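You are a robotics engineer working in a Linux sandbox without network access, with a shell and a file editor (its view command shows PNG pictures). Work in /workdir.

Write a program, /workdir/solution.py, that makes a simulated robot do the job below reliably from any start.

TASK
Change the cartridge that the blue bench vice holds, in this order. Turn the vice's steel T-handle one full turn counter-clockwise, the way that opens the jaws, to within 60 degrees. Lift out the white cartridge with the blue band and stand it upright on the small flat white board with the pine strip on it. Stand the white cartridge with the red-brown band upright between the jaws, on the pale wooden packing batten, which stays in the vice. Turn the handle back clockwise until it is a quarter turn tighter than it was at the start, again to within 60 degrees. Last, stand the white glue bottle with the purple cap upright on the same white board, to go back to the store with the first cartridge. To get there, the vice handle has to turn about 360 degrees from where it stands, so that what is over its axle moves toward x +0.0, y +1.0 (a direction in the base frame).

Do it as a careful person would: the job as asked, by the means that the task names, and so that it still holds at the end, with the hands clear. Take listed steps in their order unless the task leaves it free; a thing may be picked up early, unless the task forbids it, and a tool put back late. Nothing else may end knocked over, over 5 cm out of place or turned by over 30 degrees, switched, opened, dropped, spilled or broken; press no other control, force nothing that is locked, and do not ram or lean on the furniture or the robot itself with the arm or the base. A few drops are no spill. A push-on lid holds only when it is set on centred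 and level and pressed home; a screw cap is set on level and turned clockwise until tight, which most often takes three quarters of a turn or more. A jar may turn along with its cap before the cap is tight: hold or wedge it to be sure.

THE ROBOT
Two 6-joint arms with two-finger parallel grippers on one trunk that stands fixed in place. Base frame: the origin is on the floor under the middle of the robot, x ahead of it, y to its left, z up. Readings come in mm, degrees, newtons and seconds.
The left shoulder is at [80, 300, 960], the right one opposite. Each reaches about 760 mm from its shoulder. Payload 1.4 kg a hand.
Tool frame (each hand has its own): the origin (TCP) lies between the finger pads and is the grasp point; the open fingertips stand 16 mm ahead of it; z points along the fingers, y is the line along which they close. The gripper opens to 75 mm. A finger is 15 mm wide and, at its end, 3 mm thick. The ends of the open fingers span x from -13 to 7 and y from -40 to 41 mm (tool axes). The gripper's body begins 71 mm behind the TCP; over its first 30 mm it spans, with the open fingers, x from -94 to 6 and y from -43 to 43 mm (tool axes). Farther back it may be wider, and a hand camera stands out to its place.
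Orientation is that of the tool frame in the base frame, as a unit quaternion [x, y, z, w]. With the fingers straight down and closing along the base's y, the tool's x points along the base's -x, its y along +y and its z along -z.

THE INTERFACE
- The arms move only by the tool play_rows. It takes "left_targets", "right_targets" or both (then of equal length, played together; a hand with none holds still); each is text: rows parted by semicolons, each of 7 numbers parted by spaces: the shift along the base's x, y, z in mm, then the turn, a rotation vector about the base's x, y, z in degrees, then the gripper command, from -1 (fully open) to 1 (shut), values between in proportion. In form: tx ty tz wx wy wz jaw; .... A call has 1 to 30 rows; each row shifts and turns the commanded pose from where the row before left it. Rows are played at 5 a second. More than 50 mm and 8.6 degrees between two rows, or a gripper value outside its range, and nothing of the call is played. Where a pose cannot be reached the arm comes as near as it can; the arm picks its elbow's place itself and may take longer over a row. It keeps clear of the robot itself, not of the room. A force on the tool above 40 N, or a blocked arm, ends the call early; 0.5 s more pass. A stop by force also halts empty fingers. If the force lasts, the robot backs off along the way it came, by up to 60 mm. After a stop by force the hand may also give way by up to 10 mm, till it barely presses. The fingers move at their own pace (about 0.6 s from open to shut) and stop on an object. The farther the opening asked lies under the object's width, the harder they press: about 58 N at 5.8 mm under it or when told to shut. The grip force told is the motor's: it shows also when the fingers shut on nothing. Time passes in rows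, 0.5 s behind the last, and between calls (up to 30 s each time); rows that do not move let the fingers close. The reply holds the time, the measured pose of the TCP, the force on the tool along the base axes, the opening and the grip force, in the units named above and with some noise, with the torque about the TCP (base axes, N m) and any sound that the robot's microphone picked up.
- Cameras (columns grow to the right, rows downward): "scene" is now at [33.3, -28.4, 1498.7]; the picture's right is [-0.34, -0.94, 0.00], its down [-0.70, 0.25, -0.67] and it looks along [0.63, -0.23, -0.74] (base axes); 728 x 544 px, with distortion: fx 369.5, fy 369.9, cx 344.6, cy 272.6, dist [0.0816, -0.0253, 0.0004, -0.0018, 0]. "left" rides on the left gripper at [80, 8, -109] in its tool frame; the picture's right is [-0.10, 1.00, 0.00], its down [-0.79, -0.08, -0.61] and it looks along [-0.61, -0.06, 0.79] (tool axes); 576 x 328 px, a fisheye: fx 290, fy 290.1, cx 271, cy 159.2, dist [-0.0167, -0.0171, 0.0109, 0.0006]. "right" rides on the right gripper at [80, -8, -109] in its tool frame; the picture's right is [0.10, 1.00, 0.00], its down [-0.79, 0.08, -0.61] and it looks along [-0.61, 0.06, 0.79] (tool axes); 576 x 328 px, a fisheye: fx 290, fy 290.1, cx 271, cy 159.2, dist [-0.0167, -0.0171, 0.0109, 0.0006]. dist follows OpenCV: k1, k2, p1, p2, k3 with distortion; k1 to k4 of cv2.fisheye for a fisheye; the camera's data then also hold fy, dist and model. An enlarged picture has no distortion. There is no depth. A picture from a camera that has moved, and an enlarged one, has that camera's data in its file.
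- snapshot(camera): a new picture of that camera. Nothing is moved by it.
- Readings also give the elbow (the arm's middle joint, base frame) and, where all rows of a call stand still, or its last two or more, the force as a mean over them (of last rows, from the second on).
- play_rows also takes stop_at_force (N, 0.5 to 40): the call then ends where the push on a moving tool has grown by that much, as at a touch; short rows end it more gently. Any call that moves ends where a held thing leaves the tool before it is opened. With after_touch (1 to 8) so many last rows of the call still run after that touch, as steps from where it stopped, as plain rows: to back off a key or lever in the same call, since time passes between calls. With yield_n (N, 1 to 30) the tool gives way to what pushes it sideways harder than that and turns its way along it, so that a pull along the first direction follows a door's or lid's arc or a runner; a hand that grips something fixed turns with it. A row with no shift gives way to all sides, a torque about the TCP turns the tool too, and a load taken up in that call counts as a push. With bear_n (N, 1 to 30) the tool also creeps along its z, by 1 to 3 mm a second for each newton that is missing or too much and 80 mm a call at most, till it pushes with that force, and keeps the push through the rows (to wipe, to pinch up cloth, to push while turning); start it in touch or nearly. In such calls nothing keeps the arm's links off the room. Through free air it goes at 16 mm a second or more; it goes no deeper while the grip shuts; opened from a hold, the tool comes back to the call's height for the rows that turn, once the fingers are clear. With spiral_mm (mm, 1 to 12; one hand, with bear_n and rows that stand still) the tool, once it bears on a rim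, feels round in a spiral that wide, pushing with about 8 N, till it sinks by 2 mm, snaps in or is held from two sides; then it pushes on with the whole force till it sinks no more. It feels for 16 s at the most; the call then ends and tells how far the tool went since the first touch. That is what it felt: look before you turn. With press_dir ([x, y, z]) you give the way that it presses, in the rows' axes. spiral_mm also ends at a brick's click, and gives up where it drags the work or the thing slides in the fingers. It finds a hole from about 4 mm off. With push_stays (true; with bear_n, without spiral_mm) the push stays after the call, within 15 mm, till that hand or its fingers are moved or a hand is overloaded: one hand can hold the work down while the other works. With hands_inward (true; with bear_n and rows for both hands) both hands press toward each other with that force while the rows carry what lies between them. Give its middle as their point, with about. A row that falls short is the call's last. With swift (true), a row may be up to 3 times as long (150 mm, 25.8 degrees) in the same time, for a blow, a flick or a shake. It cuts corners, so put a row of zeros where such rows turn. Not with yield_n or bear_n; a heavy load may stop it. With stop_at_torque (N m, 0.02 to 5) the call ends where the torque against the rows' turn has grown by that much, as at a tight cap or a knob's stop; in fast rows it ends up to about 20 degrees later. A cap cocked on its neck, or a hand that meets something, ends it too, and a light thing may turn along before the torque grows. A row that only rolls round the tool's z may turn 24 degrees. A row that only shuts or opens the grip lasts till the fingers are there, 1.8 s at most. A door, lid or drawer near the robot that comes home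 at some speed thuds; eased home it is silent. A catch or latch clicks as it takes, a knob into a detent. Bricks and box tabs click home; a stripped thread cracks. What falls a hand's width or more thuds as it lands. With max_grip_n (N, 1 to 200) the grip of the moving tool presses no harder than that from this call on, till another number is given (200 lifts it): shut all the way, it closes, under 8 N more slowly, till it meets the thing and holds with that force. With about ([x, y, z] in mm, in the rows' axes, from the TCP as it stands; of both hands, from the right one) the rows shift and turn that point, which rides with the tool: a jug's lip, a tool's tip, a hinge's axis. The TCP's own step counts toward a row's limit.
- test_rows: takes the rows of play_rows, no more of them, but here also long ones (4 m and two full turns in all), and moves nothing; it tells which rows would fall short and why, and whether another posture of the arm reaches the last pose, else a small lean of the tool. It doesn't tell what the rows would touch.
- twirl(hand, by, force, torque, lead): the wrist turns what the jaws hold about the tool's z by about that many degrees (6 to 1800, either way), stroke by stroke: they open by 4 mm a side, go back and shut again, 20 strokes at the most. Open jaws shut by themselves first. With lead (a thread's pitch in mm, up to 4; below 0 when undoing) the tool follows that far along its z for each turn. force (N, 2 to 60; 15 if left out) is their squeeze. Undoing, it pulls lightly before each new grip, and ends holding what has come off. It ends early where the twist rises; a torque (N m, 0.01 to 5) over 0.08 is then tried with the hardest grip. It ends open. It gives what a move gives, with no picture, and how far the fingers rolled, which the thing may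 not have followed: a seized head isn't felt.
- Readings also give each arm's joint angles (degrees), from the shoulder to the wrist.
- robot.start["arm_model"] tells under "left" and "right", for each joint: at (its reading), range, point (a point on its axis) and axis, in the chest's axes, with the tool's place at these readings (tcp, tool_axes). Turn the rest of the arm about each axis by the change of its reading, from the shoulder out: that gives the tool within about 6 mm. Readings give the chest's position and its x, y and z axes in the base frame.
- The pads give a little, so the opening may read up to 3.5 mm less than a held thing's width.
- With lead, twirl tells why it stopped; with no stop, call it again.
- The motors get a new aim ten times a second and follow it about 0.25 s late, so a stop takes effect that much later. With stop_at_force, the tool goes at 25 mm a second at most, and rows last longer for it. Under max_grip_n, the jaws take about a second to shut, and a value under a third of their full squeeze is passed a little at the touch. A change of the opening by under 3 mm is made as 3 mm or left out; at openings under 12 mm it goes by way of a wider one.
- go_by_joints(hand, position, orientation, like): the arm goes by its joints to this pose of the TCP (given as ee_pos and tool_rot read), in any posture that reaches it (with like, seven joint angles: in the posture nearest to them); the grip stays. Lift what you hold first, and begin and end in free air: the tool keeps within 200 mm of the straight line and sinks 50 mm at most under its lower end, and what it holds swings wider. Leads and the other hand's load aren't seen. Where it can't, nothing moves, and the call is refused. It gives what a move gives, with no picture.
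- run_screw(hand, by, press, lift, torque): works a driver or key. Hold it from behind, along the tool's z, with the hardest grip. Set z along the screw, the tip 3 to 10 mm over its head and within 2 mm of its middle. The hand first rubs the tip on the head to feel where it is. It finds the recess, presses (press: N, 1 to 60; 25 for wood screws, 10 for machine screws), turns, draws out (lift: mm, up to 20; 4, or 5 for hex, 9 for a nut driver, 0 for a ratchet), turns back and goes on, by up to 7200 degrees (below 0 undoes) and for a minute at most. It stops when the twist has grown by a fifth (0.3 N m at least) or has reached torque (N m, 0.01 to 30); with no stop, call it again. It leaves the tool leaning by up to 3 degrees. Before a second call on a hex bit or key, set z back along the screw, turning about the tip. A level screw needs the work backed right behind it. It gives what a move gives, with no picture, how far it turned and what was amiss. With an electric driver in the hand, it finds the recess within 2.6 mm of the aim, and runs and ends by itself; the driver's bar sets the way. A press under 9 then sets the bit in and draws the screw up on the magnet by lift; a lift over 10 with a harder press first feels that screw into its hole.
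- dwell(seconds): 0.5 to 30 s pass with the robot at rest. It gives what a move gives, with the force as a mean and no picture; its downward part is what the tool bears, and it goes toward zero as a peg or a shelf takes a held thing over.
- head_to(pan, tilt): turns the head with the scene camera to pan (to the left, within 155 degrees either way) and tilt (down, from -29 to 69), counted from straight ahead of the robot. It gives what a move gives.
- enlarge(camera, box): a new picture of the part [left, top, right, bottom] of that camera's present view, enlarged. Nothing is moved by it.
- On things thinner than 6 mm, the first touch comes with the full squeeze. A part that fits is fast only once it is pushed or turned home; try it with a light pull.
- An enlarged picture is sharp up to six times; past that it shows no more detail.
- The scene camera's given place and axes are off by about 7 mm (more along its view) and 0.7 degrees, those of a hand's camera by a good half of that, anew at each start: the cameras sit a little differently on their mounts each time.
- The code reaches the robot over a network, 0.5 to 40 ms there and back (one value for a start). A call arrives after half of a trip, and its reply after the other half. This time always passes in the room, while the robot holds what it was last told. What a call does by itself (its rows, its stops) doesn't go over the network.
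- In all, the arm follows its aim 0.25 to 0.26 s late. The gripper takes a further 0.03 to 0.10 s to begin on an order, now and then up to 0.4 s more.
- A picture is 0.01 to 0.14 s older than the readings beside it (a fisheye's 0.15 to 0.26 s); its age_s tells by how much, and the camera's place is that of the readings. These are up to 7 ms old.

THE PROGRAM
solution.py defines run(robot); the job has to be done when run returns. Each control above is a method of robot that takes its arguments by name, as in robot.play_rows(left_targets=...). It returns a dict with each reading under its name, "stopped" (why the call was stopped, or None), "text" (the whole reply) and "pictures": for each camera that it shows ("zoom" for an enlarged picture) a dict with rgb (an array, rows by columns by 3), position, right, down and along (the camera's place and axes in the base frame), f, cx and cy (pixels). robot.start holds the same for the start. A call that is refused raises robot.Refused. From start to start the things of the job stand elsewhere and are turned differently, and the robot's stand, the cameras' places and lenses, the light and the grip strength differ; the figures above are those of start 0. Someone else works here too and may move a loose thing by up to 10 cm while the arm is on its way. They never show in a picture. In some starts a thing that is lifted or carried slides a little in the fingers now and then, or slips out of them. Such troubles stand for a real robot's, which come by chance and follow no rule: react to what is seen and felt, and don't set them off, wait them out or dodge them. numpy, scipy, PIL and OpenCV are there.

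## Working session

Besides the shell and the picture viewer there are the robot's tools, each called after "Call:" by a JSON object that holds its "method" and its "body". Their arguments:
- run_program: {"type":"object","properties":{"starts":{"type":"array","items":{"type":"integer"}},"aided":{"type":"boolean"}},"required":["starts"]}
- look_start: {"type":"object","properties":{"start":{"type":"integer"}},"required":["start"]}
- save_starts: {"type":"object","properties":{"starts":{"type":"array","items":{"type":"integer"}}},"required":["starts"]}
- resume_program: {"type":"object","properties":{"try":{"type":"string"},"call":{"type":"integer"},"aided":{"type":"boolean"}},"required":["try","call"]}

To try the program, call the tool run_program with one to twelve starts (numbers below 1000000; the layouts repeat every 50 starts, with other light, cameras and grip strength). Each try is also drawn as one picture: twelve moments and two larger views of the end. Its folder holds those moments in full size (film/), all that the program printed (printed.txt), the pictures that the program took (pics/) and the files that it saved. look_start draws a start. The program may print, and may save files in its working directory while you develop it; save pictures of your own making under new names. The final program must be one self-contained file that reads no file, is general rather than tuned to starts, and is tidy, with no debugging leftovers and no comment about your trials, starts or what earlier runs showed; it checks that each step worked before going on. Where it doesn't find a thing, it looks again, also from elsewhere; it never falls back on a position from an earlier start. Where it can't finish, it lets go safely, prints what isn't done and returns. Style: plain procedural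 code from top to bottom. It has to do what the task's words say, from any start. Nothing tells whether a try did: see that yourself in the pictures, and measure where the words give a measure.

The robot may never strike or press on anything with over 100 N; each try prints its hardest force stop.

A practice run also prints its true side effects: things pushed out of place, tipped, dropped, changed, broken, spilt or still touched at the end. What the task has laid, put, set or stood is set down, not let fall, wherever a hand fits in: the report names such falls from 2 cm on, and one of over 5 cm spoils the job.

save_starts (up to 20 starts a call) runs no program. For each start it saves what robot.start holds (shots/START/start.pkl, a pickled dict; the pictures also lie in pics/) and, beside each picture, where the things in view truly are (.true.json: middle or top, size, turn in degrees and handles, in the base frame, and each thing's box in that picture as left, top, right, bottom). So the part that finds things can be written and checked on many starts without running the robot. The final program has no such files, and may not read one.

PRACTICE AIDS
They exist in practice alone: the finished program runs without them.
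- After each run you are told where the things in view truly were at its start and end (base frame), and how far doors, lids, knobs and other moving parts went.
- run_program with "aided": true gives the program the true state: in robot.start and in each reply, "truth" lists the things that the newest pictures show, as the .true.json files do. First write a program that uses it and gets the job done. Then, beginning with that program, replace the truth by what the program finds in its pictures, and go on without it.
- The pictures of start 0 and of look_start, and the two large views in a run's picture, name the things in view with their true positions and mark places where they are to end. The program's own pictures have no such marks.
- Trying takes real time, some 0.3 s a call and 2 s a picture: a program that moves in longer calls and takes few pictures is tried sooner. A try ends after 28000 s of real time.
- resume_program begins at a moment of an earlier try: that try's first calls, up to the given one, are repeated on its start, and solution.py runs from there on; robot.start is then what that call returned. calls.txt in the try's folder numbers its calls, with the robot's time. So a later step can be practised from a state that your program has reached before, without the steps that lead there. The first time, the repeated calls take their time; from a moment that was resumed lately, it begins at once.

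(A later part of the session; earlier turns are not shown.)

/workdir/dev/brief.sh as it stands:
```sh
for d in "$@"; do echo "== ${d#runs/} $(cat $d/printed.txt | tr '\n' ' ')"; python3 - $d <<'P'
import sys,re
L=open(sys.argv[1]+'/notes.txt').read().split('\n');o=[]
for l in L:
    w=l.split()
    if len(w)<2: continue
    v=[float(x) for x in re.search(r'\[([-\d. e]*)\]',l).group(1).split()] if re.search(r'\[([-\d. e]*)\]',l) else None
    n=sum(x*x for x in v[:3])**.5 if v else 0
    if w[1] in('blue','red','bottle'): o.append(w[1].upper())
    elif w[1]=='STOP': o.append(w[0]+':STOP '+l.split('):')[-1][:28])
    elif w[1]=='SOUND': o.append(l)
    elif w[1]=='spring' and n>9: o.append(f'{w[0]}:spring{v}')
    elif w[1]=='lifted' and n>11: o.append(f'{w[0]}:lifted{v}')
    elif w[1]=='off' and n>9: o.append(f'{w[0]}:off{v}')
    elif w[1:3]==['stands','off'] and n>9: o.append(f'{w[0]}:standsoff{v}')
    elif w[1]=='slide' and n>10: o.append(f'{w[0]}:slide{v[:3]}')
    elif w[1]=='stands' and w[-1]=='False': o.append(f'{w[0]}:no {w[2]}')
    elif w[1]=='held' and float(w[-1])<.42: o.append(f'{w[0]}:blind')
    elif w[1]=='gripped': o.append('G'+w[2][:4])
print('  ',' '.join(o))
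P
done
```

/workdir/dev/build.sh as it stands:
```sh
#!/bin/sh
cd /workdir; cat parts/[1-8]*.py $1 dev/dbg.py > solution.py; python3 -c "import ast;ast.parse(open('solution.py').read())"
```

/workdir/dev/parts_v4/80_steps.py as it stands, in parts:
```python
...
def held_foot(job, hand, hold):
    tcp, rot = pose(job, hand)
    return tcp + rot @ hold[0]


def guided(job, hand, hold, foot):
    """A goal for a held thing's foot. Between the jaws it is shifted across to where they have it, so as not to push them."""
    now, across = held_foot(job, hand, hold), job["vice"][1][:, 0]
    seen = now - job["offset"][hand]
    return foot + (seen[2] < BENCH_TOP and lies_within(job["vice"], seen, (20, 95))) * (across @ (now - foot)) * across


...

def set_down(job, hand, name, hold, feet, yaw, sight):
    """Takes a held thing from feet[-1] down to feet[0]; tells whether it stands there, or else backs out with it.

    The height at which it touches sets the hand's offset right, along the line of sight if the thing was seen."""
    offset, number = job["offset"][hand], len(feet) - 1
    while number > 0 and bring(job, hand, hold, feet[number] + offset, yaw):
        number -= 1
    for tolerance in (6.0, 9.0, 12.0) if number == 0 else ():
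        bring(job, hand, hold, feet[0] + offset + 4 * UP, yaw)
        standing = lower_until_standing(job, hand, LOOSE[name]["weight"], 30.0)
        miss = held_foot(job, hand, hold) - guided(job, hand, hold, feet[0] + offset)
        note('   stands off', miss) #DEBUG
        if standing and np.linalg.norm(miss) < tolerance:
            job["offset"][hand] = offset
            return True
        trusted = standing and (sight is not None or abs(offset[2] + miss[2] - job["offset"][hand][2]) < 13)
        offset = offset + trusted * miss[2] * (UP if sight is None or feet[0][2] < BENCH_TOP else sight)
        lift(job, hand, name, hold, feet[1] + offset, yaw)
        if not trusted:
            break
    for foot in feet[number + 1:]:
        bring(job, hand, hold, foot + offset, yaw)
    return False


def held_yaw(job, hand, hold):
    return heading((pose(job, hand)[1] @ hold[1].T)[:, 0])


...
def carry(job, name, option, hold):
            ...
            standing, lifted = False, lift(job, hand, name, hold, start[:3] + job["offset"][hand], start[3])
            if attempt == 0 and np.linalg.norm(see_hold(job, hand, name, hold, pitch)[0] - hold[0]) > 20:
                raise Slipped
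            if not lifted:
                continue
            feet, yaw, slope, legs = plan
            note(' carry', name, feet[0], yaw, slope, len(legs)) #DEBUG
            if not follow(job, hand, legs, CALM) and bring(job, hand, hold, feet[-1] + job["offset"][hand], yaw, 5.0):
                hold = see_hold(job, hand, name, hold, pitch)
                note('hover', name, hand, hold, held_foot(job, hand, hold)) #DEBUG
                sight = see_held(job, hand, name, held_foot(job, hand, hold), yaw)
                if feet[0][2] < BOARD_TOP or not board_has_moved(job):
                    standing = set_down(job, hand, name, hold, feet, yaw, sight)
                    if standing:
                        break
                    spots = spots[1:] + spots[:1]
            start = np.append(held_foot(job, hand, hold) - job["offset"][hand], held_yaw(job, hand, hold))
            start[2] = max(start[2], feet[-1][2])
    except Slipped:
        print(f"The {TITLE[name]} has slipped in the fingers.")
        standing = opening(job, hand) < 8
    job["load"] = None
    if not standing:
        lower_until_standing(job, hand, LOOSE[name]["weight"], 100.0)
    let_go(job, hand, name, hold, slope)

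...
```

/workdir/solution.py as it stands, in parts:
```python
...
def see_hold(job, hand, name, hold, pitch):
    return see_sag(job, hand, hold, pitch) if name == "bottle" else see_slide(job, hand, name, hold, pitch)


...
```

```bash
cd /workdir; python3 - <<'E'
def sub(f,a,b):
    s=open(f).read();assert s.count(a)==1,(f,a);open(f,'w').write(s.replace(a,b))
f='parts/80_steps.py'
sub(f,'''def set_down(job, hand, name, hold, feet, yaw, sight):''','''def set_down(job, hand, name, hold, pitch, feet, yaw, sight):''')
sub(f,'''    The height at which it touches sets the hand's offset right, along the line of sight if the thing was seen."""''',
'''    Unless it has slid in the fingers, the height at which it touches sets the hand's offset right,
    along the line of sight if the thing was seen."""''')
sub(f,'''        miss = held_foot(job, hand, hold) - guided(job, hand, hold, feet[0] + offset)
''','''        if held_foot(job, hand, hold)[2] > feet[0][2] + offset[2] + 9:
            hold = see_hold(job, hand, name, hold, pitch)
        miss = held_foot(job, hand, hold) - guided(job, hand, hold, feet[0] + offset)
''')
sub(f,'set_down(job, hand, name, hold, feet, yaw, sight)\n                    if','set_down(job, hand, name, hold, pitch, feet, yaw, sight)\n                    if')
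sub(f,'''            start = np.append(held_foot(job, hand, hold) - job["offset"][hand], held_yaw(job, hand, hold))
''','''            hold = see_hold(job, hand, name, hold, pitch)
            start = np.append(held_foot(job, hand, hold) - job["offset"][hand], held_yaw(job, hand, hold))
''')
E
sh dev/build.sh; python3 -c "import ast;ast.parse(open('solution.py').read())"
```

```text
(no output)
```

Call:
{"method": "run_program", "body": {"starts": [171,176,183,184,185,186,187,189,192,193,194,195]}}

```text
start 171: the program ran to its end; ended at 672 s after 370 calls; force stops 0; side effects: none; picture: runs/057_start171/film.png
truly, at the start (base frame, mm): vice handle middle [574.0, -218.0, 777.0], turned to 720.0 degrees (shut 0.0, open 4900.0); silicone cartridge middle [672.0, -91.0, 940.0], turned 45.0 degrees; cleated board middle [774.0, 103.0, 868.0], turned 135.0 degrees; adhesive cartridge middle [418.0, 310.0, 977.0], turned 146.0 degrees; pale batten middle [687.0, -105.0, 808.0], turned 45.0 degrees; glue bottle middle [520.0, 171.0, 947.0], turned -99.0 degrees; vice jaw middle [659.0, -133.0, 813.0], slid to 6.0 (shut -2.0, open 55.0); front right carcass screw middle [791.0, 409.0, 1023.0], slid to 0.0 (shut -1.0, open 23.0)
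truly, at the end (base frame, mm): vice handle middle [574.0, -218.0, 777.0], turned to 803.9 degrees (shut 0.0, open 4900.0); silicone cartridge middle [691.0, 99.0, 994.0], turned 83.0 degrees; cleated board middle [774.0, 103.0, 868.0], turned 135.0 degrees; adhesive cartridge middle [677.0, -95.0, 940.0], turned 135.0 degrees; pale batten middle [687.0, -105.0, 808.0], turned 45.0 degrees; glue bottle middle [742.0, 224.0, 964.0], turned -152.0 degrees
truly, parts that move: vice handle turns from 0 (shut) to 4900 (open) degrees: 720 at the start, 360.7 to 803.9 on the way, 803.9 at the end; vice jaw slides from -2 (shut) to 55 (open) mm: 6 at the start, 2 to 6.9 on the way, 6.9 at the end; front right carcass screw slides from -1 (shut) to 23 (open) mm: 0 at the start, 0 to 0 on the way, 0 at the end; right cleat screw slides from -1 (shut) to 27 (open) mm: 26 at the start, 26 to 26 on the way, 26 at the end; left cleat screw slides from -1 (shut) to 27 (open) mm: 26 at the start, 26 to 26 on the way, 26 at the end; back right carcass screw slides from -1 (shut) to 23 (open) mm: 0 at the start, 0 to 0 on the way, 0 at the end
The blue-band cartridge has slipped in the fingers.
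The blue-band cartridge has slipped in the fingers.

start 176: the program ran to its end; ended at 458 s after 266 calls; force stops 0; side effects: none; picture: runs/057_start176/film.png
truly, at the start (base frame, mm): vice handle middle [301.0, -510.0, 777.0], turned to 720.0 degrees (shut 0.0, open 4900.0); silicone cartridge middle [462.0, -490.0, 940.0], turned 0.0 degrees; cleated board middle [670.0, -366.0, 868.0], turned 90.0 degrees; adhesive cartridge middle [551.0, -55.0, 977.0], turned -25.0 degrees; pale batten middle [461.0, -510.0, 808.0], turned 0.0 degrees; glue bottle middle [551.0, -134.0, 947.0], turned 83.0 degrees; vice jaw middle [422.0, -510.0, 813.0], slid to 6.0 (shut -2.0, open 55.0)
truly, at the end (base frame, mm): vice handle middle [302.0, -510.0, 777.0], turned to 805.2 degrees (shut 0.0, open 4900.0); silicone cartridge middle [603.0, -418.0, 994.0], turned 12.0 degrees; cleated board middle [670.0, -366.0, 868.0], turned 90.0 degrees; adhesive cartridge middle [462.0, -497.0, 940.0], turned -30.0 degrees; pale batten middle [462.0, -510.0, 808.0], turned 0.0 degrees; glue bottle middle [601.0, -257.0, 964.0], turned 14.0 degrees
truly, parts that move: vice handle turns from 0 (shut) to 4900 (open) degrees: 720 at the start, 350.8 to 805.2 on the way, 805.2 at the end; vice jaw slides from -2 (shut) to 55 (open) mm: 6 at the start, 1.9 to 6.9 on the way, 6.9 at the end; left cleat screw slides from -1 (shut) to 27 (open) mm: 26 at the start, 26 to 26 on the way, 26 at the end; back right carcass screw slides from -1 (shut) to 23 (open) mm: 0 at the start, 0 to 0 on the way, 0 at the end; front right carcass screw slides from -1 (shut) to 23 (open) mm: 0 at the start, 0 to 0 on the way, 0 at the end; right cleat screw slides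 from -1 (shut) to 27 (open) mm: 26 at the start, 26 to 26 on the way, 26 at the end

start 183: the program ran to its end; ended at 642 s after 382 calls; force stops 0; side effects: none; picture: runs/057_start183/film.png
truly, at the start (base frame, mm): vice handle middle [201.0, -560.0, 777.0], turned to 720.0 degrees (shut 0.0, open 4900.0); silicone cartridge middle [362.0, -539.0, 940.0], turned 0.0 degrees; cleated board middle [570.0, -445.0, 868.0], turned 90.0 degrees; adhesive cartridge middle [454.0, -180.0, 977.0], turned -101.0 degrees; pale batten middle [361.0, -560.0, 808.0], turned 0.0 degrees; glue bottle middle [544.0, -222.0, 947.0], turned 89.0 degrees; vice jaw middle [322.0, -560.0, 813.0], slid to 6.0 (shut -2.0, open 55.0); pine cleat middle [570.0, -445.0, 886.0], turned 90.0 degrees; worktop end piece middle [620.0, -695.0, 914.0], turned 0.0 degrees
truly, at the end (base frame, mm): vice handle middle [202.0, -560.0, 777.0], turned to 805.1 degrees (shut 0.0, open 4900.0); silicone cartridge middle [512.0, -449.0, 994.0], turned 17.0 degrees; cleated board middle [570.0, -445.0, 868.0], turned 90.0 degrees; adhesive cartridge middle [362.0, -538.0, 940.0], turned -150.0 degrees; pale batten middle [362.0, -560.0, 808.0], turned 0.0 degrees; glue bottle middle [503.0, -323.0, 964.0], turned 88.0 degrees
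truly, parts that move: vice handle turns from 0 (shut) to 4900 (open) degrees: 720 at the start, 352.4 to 805.1 on the way, 805.1 at the end; vice jaw slides from -2 (shut) to 55 (open) mm: 6 at the start, 1.9 to 6.9 on the way, 6.9 at the end; left cleat screw slides from -1 (shut) to 27 (open) mm: 26 at the start, 26 to 26 on the way, 26 at the end; back right carcass screw slides from -1 (shut) to 23 (open) mm: 0 at the start, 0 to 0 on the way, 0 at the end; front right carcass screw slides from -1 (shut) to 23 (open) mm: 0 at the start, 0 to 0 on the way, 0 at the end

start 184: the program ran to its end; ended at 491 s after 278 calls; force stops 0; side effects: none; picture: runs/057_start184/film.png
truly, at the start (base frame, mm): vice handle middle [251.0, -460.0, 777.0], turned to 720.0 degrees (shut 0.0, open 4900.0); silicone cartridge middle [412.0, -440.0, 940.0], turned 0.0 degrees; cleated board middle [592.0, -400.0, 868.0], turned 90.0 degrees; adhesive cartridge middle [483.0, -18.0, 977.0], turned -70.0 degrees; pale batten middle [411.0, -460.0, 808.0], turned 0.0 degrees; glue bottle middle [572.0, -185.0, 947.0], turned 158.0 degrees; vice jaw middle [372.0, -460.0, 813.0], slid to 6.0 (shut -2.0, open 55.0); pine cleat middle [592.0, -400.0, 886.0], turned 90.0 degrees; worktop end piece middle [642.0, -650.0, 914.0], turned 0.0 degrees
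truly, at the end (base frame, mm): vice handle middle [252.0, -460.0, 777.0], turned to 808.0 degrees (shut 0.0, open 4900.0); silicone cartridge middle [526.0, -509.0, 994.0], turned -3.0 degrees; cleated board middle [592.0, -400.0, 868.0], turned 90.0 degrees; adhesive cartridge middle [412.0, -450.0, 940.0], turned -120.0 degrees; pale batten middle [412.0, -460.0, 808.0], turned 0.0 degrees; glue bottle middle [533.0, -296.0, 964.0], turned 175.0 degrees
truly, parts that move: vice handle turns from 0 (shut) to 4900 (open) degrees: 720 at the start, 350 to 808 on the way, 808 at the end; vice jaw slides from -2 (shut) to 55 (open) mm: 6 at the start, 1.9 to 7 on the way, 7 at the end; back right carcass screw slides from -1 (shut) to 23 (open) mm: 0 at the start, 0 to 0 on the way, 0 at the end; front right carcass screw slides from -1 (shut) to 23 (open) mm: 0 at the start, 0 to 0 on the way, 0 at the end; left cleat screw slides from -1 (shut) to 27 (open) mm: 26 at the start, 26 to 26 on the way, 26 at the end; right cleat screw slides from -1 (shut) to 27 (open) mm: 26 at the start, 26 to 26 on the way, 26 at the end

start 185: the program ran to its end; ended at 471 s after 267 calls; force stops 0; side effects: none; picture: runs/057_start185/film.png
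truly, at the start (base frame, mm): vice handle middle [251.0, -510.0, 777.0], turned to 720.0 degrees (shut 0.0, open 4900.0); silicone cartridge middle [412.0, -490.0, 940.0], turned 0.0 degrees; cleated board middle [620.0, -355.0, 868.0], turned 90.0 degrees; adhesive cartridge middle [472.0, -21.0, 977.0], turned 86.0 degrees; pale batten middle [411.0, -510.0, 808.0], turned 0.0 degrees; glue bottle middle [488.0, -151.0, 947.0], turned 115.0 degrees; vice jaw middle [372.0, -510.0, 813.0], slid to 6.0 (shut -2.0, open 55.0)
truly, at the end (base frame, mm): vice handle middle [252.0, -510.0, 777.0], turned to 807.3 degrees (shut 0.0, open 4900.0); silicone cartridge middle [557.0, -412.0, 994.0], turned 14.0 degrees; cleated board middle [620.0, -355.0, 868.0], turned 90.0 degrees; adhesive cartridge middle [412.0, -491.0, 940.0], turned 60.0 degrees; pale batten middle [412.0, -510.0, 808.0], turned 0.0 degrees; glue bottle middle [545.0, -246.0, 964.0], turned 160.0 degrees
truly, parts that move: vice handle turns from 0 (shut) to 4900 (open) degrees: 720 at the start, 356.9 to 807.3 on the way, 807.3 at the end; vice jaw slides from -2 (shut) to 55 (open) mm: 6 at the start, 2 to 7 on the way, 7 at the end; right cleat screw slides from -1 (shut) to 27 (open) mm: 26 at the start, 26 to 26 on the way, 26 at the end; left cleat screw slides from -1 (shut) to 27 (open) mm: 26 at the start, 26 to 26 on the way, 26 at the end; back right carcass screw slides from -1 (shut) to 23 (open) mm: 0 at the start, 0 to 0 on the way, 0 at the end; front right carcass screw slides from -1 (shut) to 23 (open) mm: 0 at the start, 0 to 0 on the way, 0 at the end

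start 186: the program ran to its end; ended at 488 s after 279 calls; force stops 0; side effects: none; picture: runs/057_start186/film.png
truly, at the start (base frame, mm): vice handle middle [301.0, -510.0, 777.0], turned to 720.0 degrees (shut 0.0, open 4900.0); silicone cartridge middle [462.0, -490.0, 940.0], turned 0.0 degrees; cleated board middle [670.0, -396.0, 868.0], turned 90.0 degrees; adhesive cartridge middle [545.0, -59.0, 977.0], turned 50.0 degrees; pale batten middle [461.0, -510.0, 808.0], turned 0.0 degrees; glue bottle middle [526.0, -185.0, 947.0], turned -127.0 degrees; vice jaw middle [422.0, -510.0, 813.0], slid to 6.0 (shut -2.0, open 55.0)
truly, at the end (base frame, mm): vice handle middle [302.0, -510.0, 777.0], turned to 806.1 degrees (shut 0.0, open 4900.0); silicone cartridge middle [613.0, -453.0, 994.0], turned 15.0 degrees; cleated board middle [670.0, -396.0, 868.0], turned 90.0 degrees; adhesive cartridge middle [462.0, -492.0, 940.0], turned 30.0 degrees; pale batten middle [462.0, -510.0, 808.0], turned 0.0 degrees; glue bottle middle [604.0, -294.0, 964.0], turned -170.0 degrees
truly, parts that move: vice handle turns from 0 (shut) to 4900 (open) degrees: 720 at the start, 357.5 to 806.1 on the way, 806.1 at the end; vice jaw slides from -2 (shut) to 55 (open) mm: 6 at the start, 2 to 7 on the way, 7 at the end; right cleat screw slides from -1 (shut) to 27 (open) mm: 26 at the start, 26 to 26 on the way, 26 at the end; left cleat screw slides from -1 (shut) to 27 (open) mm: 26 at the start, 26 to 26 on the way, 26 at the end; back right carcass screw slides from -1 (shut) to 23 (open) mm: 0 at the start, 0 to 0 on the way, 0 at the end; front right carcass screw slides from -1 (shut) to 23 (open) mm: 0 at the start, 0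 to 0 on the way, 0 at the end
The blue-band cartridge has slipped in the fingers.

start 187: the program ran to its end; ended at 541 s after 317 calls; force stops 0; side effects: none; picture: runs/057_start187/film.png
truly, at the start (base frame, mm): vice handle middle [201.0, -510.0, 777.0], turned to 720.0 degrees (shut 0.0, open 4900.0); silicone cartridge middle [362.0, -490.0, 940.0], turned 0.0 degrees; cleated board middle [570.0, -398.0, 868.0], turned 90.0 degrees; adhesive cartridge middle [498.0, -40.0, 977.0], turned -166.0 degrees; pale batten middle [361.0, -510.0, 808.0], turned 0.0 degrees; glue bottle middle [570.0, -170.0, 947.0], turned -23.0 degrees; vice jaw middle [322.0, -510.0, 813.0], slid to 6.0 (shut -2.0, open 55.0); worktop end piece middle [620.0, -648.0, 914.0], turned 0.0 degrees; pine cleat middle [570.0, -398.0, 886.0], turned 90.0 degrees
truly, at the end (base frame, mm): vice handle middle [202.0, -510.0, 777.0], turned to 804.1 degrees (shut 0.0, open 4900.0); silicone cartridge middle [507.0, -453.0, 994.0], turned 28.0 degrees; cleated board middle [570.0, -398.0, 868.0], turned 90.0 degrees; adhesive cartridge middle [362.0, -522.0, 940.0], turned 120.0 degrees; pale batten middle [362.0, -510.0, 808.0], turned 0.0 degrees; glue bottle middle [505.0, -293.0, 965.0], turned 0.0 degrees
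truly, parts that move: vice handle turns from 0 (shut) to 4900 (open) degrees: 720 at the start, 353.1 to 804.1 on the way, 804.1 at the end; vice jaw slides from -2 (shut) to 55 (open) mm: 6 at the start, 1.9 to 6.9 on the way, 6.9 at the end; left cleat screw slides from -1 (shut) to 27 (open) mm: 26 at the start, 26 to 26 on the way, 26 at the end; back right carcass screw slides from -1 (shut) to 23 (open) mm: 0 at the start, 0 to 0 on the way, 0 at the end; right cleat screw slides from -1 (shut) to 27 (open) mm: 26 at the start, 26 to 26 on the way, 26 at the end; front right carcass screw slides from -1 (shut) to 23 (open) mm: 0 at the start, 0 to 0 on the way, 0 at the end

start 189: the program ran to its end; ended at 570 s after 317 calls; force stops 0; side effects: none; picture: runs/057_start189/film.png
truly, at the start (base frame, mm): vice handle middle [574.0, -148.0, 777.0], turned to 720.0 degrees (shut 0.0, open 4900.0); silicone cartridge middle [672.0, -20.0, 940.0], turned 45.0 degrees; cleated board middle [759.0, 122.0, 868.0], turned 135.0 degrees; adhesive cartridge middle [506.0, 341.0, 977.0], turned -116.0 degrees; pale batten middle [687.0, -35.0, 808.0], turned 45.0 degrees; glue bottle middle [587.0, 284.0, 947.0], turned -10.0 degrees; vice jaw middle [659.0, -62.0, 813.0], slid to 6.0 (shut -2.0, open 55.0)
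truly, at the end (base frame, mm): vice handle middle [574.0, -147.0, 777.0], turned to 803.4 degrees (shut 0.0, open 4900.0); silicone cartridge middle [692.0, 96.0, 994.0], turned 53.0 degrees; cleated board middle [759.0, 122.0, 868.0], turned 135.0 degrees; adhesive cartridge middle [679.0, -25.0, 940.0], turned -105.0 degrees; pale batten middle [687.0, -34.0, 808.0], turned 45.0 degrees; glue bottle middle [634.0, 160.0, 965.0], turned -37.0 degrees
truly, parts that move: vice handle turns from 0 (shut) to 4900 (open) degrees: 720 at the start, 356.7 to 803.4 on the way, 803.4 at the end; vice jaw slides from -2 (shut) to 55 (open) mm: 6 at the start, 2 to 6.9 on the way, 6.9 at the end; right cleat screw slides from -1 (shut) to 27 (open) mm: 26 at the start, 26 to 26 on the way, 26 at the end; left cleat screw slides from -1 (shut) to 27 (open) mm: 26 at the start, 26 to 26 on the way, 26 at the end; back right carcass screw slides from -1 (shut) to 23 (open) mm: 0 at the start, 0 to 0 on the way, 0 at the end; front right carcass screw slides from -1 (shut) to 23 (open) mm: 0 at the start, 0 to 0 on the way, 0 at the end

start 192: the program ran to its end; ended at 571 s after 328 calls; force stops 0; side effects: none; picture: runs/057_start192/film.png
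truly, at the start (base frame, mm): vice handle middle [201.0, -510.0, 777.0], turned to 720.0 degrees (shut 0.0, open 4900.0); silicone cartridge middle [362.0, -490.0, 940.0], turned 0.0 degrees; cleated board middle [570.0, -391.0, 868.0], turned 90.0 degrees; adhesive cartridge middle [462.0, -81.0, 977.0], turned 148.0 degrees; pale batten middle [361.0, -510.0, 808.0], turned 0.0 degrees; glue bottle middle [574.0, -164.0, 947.0], turned -28.0 degrees; vice jaw middle [322.0, -510.0, 813.0], slid to 6.0 (shut -2.0, open 55.0); worktop end piece middle [620.0, -641.0, 914.0], turned 0.0 degrees; pine cleat middle [570.0, -391.0, 886.0], turned 90.0 degrees
truly, at the end (base frame, mm): vice handle middle [202.0, -510.0, 777.0], turned to 806.1 degrees (shut 0.0, open 4900.0); silicone cartridge middle [509.0, -445.0, 994.0], turned 14.0 degrees; cleated board middle [570.0, -391.0, 868.0], turned 90.0 degrees; adhesive cartridge middle [362.0, -497.0, 940.0], turned 90.0 degrees; pale batten middle [362.0, -510.0, 808.0], turned 0.0 degrees; glue bottle middle [505.0, -287.0, 964.0], turned 1.0 degrees
truly, parts that move: vice handle turns from 0 (shut) to 4900 (open) degrees: 720 at the start, 348 to 806.1 on the way, 806.1 at the end; vice jaw slides from -2 (shut) to 55 (open) mm: 6 at the start, 1.9 to 7 on the way, 7 at the end; left cleat screw slides from -1 (shut) to 27 (open) mm: 26 at the start, 26 to 26 on the way, 26 at the end; back right carcass screw slides from -1 (shut) to 23 (open) mm: 0 at the start, 0 to 0 on the way, 0 at the end; front right carcass screw slides from -1 (shut) to 23 (open) mm: 0 at the start, 0 to 0 on the way, 0 at the end; right cleat screw slides from -1 (shut) to 27 (open) mm: 26 at the start, 26 to 26 on the way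, 26 at the end
The glue bottle has slipped in the fingers.

start 193: the program ran to its end; ended at 450 s after 259 calls; force stops 0; side effects: none; picture: runs/057_start193/film.png
truly, at the start (base frame, mm): vice handle middle [251.0, -510.0, 777.0], turned to 720.0 degrees (shut 0.0, open 4900.0); silicone cartridge middle [412.0, -490.0, 940.0], turned 0.0 degrees; cleated board middle [620.0, -360.0, 868.0], turned 90.0 degrees; adhesive cartridge middle [507.0, -40.0, 977.0], turned 92.0 degrees; pale batten middle [411.0, -510.0, 808.0], turned 0.0 degrees; glue bottle middle [493.0, -153.0, 947.0], turned 141.0 degrees; vice jaw middle [372.0, -510.0, 813.0], slid to 6.0 (shut -2.0, open 55.0)
truly, at the end (base frame, mm): vice handle middle [252.0, -510.0, 777.0], turned to 805.4 degrees (shut 0.0, open 4900.0); silicone cartridge middle [553.0, -411.0, 994.0], turned 15.0 degrees; cleated board middle [620.0, -360.0, 868.0], turned 90.0 degrees; adhesive cartridge middle [412.0, -488.0, 940.0], turned 60.0 degrees; pale batten middle [412.0, -510.0, 808.0], turned 0.0 degrees; glue bottle middle [553.0, -258.0, 964.0], turned 179.0 degrees
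truly, parts that move: vice handle turns from 0 (shut) to 4900 (open) degrees: 720 at the start, 344.6 to 805.4 on the way, 805.4 at the end; vice jaw slides from -2 (shut) to 55 (open) mm: 6 at the start, 1.8 to 6.9 on the way, 6.9 at the end; right cleat screw slides from -1 (shut) to 27 (open) mm: 26 at the start, 26 to 26 on the way, 26 at the end; left cleat screw slides from -1 (shut) to 27 (open) mm: 26 at the start, 26 to 26 on the way, 26 at the end; back right carcass screw slides from -1 (shut) to 23 (open) mm: 0 at the start, 0 to 0 on the way, 0 at the end; front right carcass screw slides from -1 (shut) to 23 (open) mm: 0 at the start, 0 to 0 on the way, 0 at the end

start 194: the program ran to its end; ended at 589 s after 326 calls; force stops 0; side effects: none; picture: runs/057_start194/film.png
truly, at the start (base frame, mm): vice handle middle [574.0, -218.0, 777.0], turned to 720.0 degrees (shut 0.0, open 4900.0); silicone cartridge middle [672.0, -91.0, 940.0], turned 45.0 degrees; cleated board middle [704.0, 173.0, 868.0], turned 135.0 degrees; adhesive cartridge middle [503.0, 272.0, 977.0], turned 141.0 degrees; pale batten middle [687.0, -105.0, 808.0], turned 45.0 degrees; glue bottle middle [570.0, 337.0, 947.0], turned -86.0 degrees; vice jaw middle [659.0, -133.0, 813.0], slid to 6.0 (shut -2.0, open 55.0); pine cleat middle [704.0, 173.0, 886.0], turned 135.0 degrees
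truly, at the end (base frame, mm): vice handle middle [574.0, -218.0, 777.0], turned to 802.5 degrees (shut 0.0, open 4900.0); silicone cartridge middle [701.0, 90.0, 994.0], turned 56.0 degrees; cleated board middle [704.0, 173.0, 868.0], turned 135.0 degrees; adhesive cartridge middle [681.0, -98.0, 940.0], turned 105.0 degrees; pale batten middle [687.0, -105.0, 808.0], turned 45.0 degrees; glue bottle middle [576.0, 212.0, 964.0], turned -178.0 degrees
truly, parts that move: vice handle turns from 0 (shut) to 4900 (open) degrees: 720 at the start, 361.7 to 802.6 on the way, 802.5 at the end; vice jaw slides from -2 (shut) to 55 (open) mm: 6 at the start, 2 to 6.9 on the way, 6.9 at the end; left cleat screw slides from -1 (shut) to 27 (open) mm: 26 at the start, 26 to 26 on the way, 26 at the end; right cleat screw slides from -1 (shut) to 27 (open) mm: 26 at the start, 26 to 26 on the way, 26 at the end; back right carcass screw slides from -1 (shut) to 23 (open) mm: 0 at the start, 0 to 0 on the way, 0 at the end; front right carcass screw slides from -1 (shut) to 23 (open) mm: 0 at the start, 0 to 0 on the way, 0 at the end

start 195: the program ran to its end; ended at 683 s after 359 calls; force stops 1, the hardest at 40 N; side effects: none; picture: runs/057_start195/film.png
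truly, at the start (base frame, mm): vice handle middle [538.0, -183.0, 777.0], turned to 720.0 degrees (shut 0.0, open 4900.0); silicone cartridge middle [637.0, -55.0, 940.0], turned 45.0 degrees; cleated board middle [691.0, 186.0, 868.0], turned 135.0 degrees; adhesive cartridge middle [424.0, 278.0, 977.0], turned -23.0 degrees; pale batten middle [652.0, -70.0, 808.0], turned 45.0 degrees; glue bottle middle [494.0, 355.0, 947.0], turned 140.0 degrees; vice jaw middle [623.0, -98.0, 813.0], slid to 6.0 (shut -2.0, open 55.0); pine cleat middle [691.0, 186.0, 886.0], turned 135.0 degrees
truly, at the end (base frame, mm): vice handle middle [539.0, -182.0, 777.0], turned to 805.5 degrees (shut 0.0, open 4900.0); silicone cartridge middle [683.0, 105.0, 994.0], turned 73.0 degrees; cleated board middle [691.0, 186.0, 868.0], turned 135.0 degrees; adhesive cartridge middle [646.0, -63.0, 940.0], turned -45.0 degrees; pale batten middle [652.0, -70.0, 808.0], turned 45.0 degrees; glue bottle middle [614.0, 179.0, 964.0], turned 142.0 degrees
truly, parts that move: vice handle turns from 0 (shut) to 4900 (open) degrees: 720 at the start, 361.5 to 805.5 on the way, 805.5 at the end; vice jaw slides from -2 (shut) to 55 (open) mm: 6 at the start, 2 to 6.9 on the way, 6.9 at the end; front right carcass screw slides from -1 (shut) to 23 (open) mm: 0 at the start, 0 to 0 on the way, 0 at the end; right cleat screw slides from -1 (shut) to 27 (open) mm: 26 at the start, 26 to 26 on the way, 26 at the end; back right carcass screw slides from -1 (shut) to 23 (open) mm: 0 at the start, 0 to 0 on the way, 0 at the end; left cleat screw slides from -1 (shut) to 27 (open) mm: 26 at the start, 26 to 26 on the way, 26 at the end
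```

```bash
cd /workdir && ls && cat dev/final.sh && sh dev/brief.sh runs/057_start* 2>&1 | tail -80
```

```text
dev
parts
pics
runs
shots
solution.py
start0
v
cd /workdir; cat parts/[1-8]*.py | grep -v '#DEBUG' > solution.py
== 057_start171 The blue-band cartridge has slipped in the fingers. The blue-band cartridge has slipped in the fingers. 
   BLUE G44.6 99:STOP  the held thing left the too BLUE G44.9 BLUE G44.4 165:STOP  the held thing left the too BLUE G44.4 RED G44.9 BOTTLE G49.0
== 057_start176 
   BLUE G45.2 RED G45.6 BOTTLE BOTTLE G39.0
== 057_start183 
   24:no bottle 30:no bottle 34:no bottle 40:no bottle 106:no bottle BLUE 122:no bottle 126:no bottle 132:no bottle 136:no bottle 142:no bottle BLUE G45.0 182:no bottle 186:no bottle 192:no bottle 196:no bottle 202:no bottle 208:no bottle 216:no bottle 220:no bottle 226:no bottle 230:no bottle 236:no bottle 242:no bottle RED G45.6 276:no bottle BOTTLE G48.7
== 057_start184 
   BLUE G45.8 117:blind RED G45.5 BOTTLE G39.4
== 057_start185 
   BLUE G44.9 RED G45.9 BOTTLE G46.5
== 057_start186 The blue-band cartridge has slipped in the fingers. 
   BLUE G45.1 91:STOP  the held thing left the too 99:no blue BLUE G45.1 128:spring[-1.9, 0.7, -13.8] RED G45.1 BOTTLE G41.4
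== 057_start187 
   BLUE G46.0 142:standsoff[-6.7, 2.9, -5.6] RED G45.6 BOTTLE G38.4
== 057_start189 
   BLUE BLUE G44.8 RED RED G44.0 BOTTLE BOTTLE G40.2 306:spring[-4.3, 0.9, -9.9]
== 057_start192 The glue bottle has slipped in the fingers. 
   BLUE G44.6 RED G44.9 BOTTLE G38.9 272:STOP  the held thing left the too 280:spring[-16.7, -2.7, -51.7] BOTTLE G38.4
== 057_start193 
   BLUE G44.2 RED G44.5 BOTTLE G39.1
== 057_start194 
   BLUE G44.6 118:spring[-0.7, -0.5, -14.0] BLUE G45.2 157:spring[0.2, -0.1, -11.9] RED G44.4 210:spring[0.3, -1.6, -19.8] BOTTLE G50.6
== 057_start195 
   BLUE G45.8 RED G45.1 262:STOP  the force on the tool passe BOTTLE G39.1 347:spring[-10.8, 2.1, -18.7]
```

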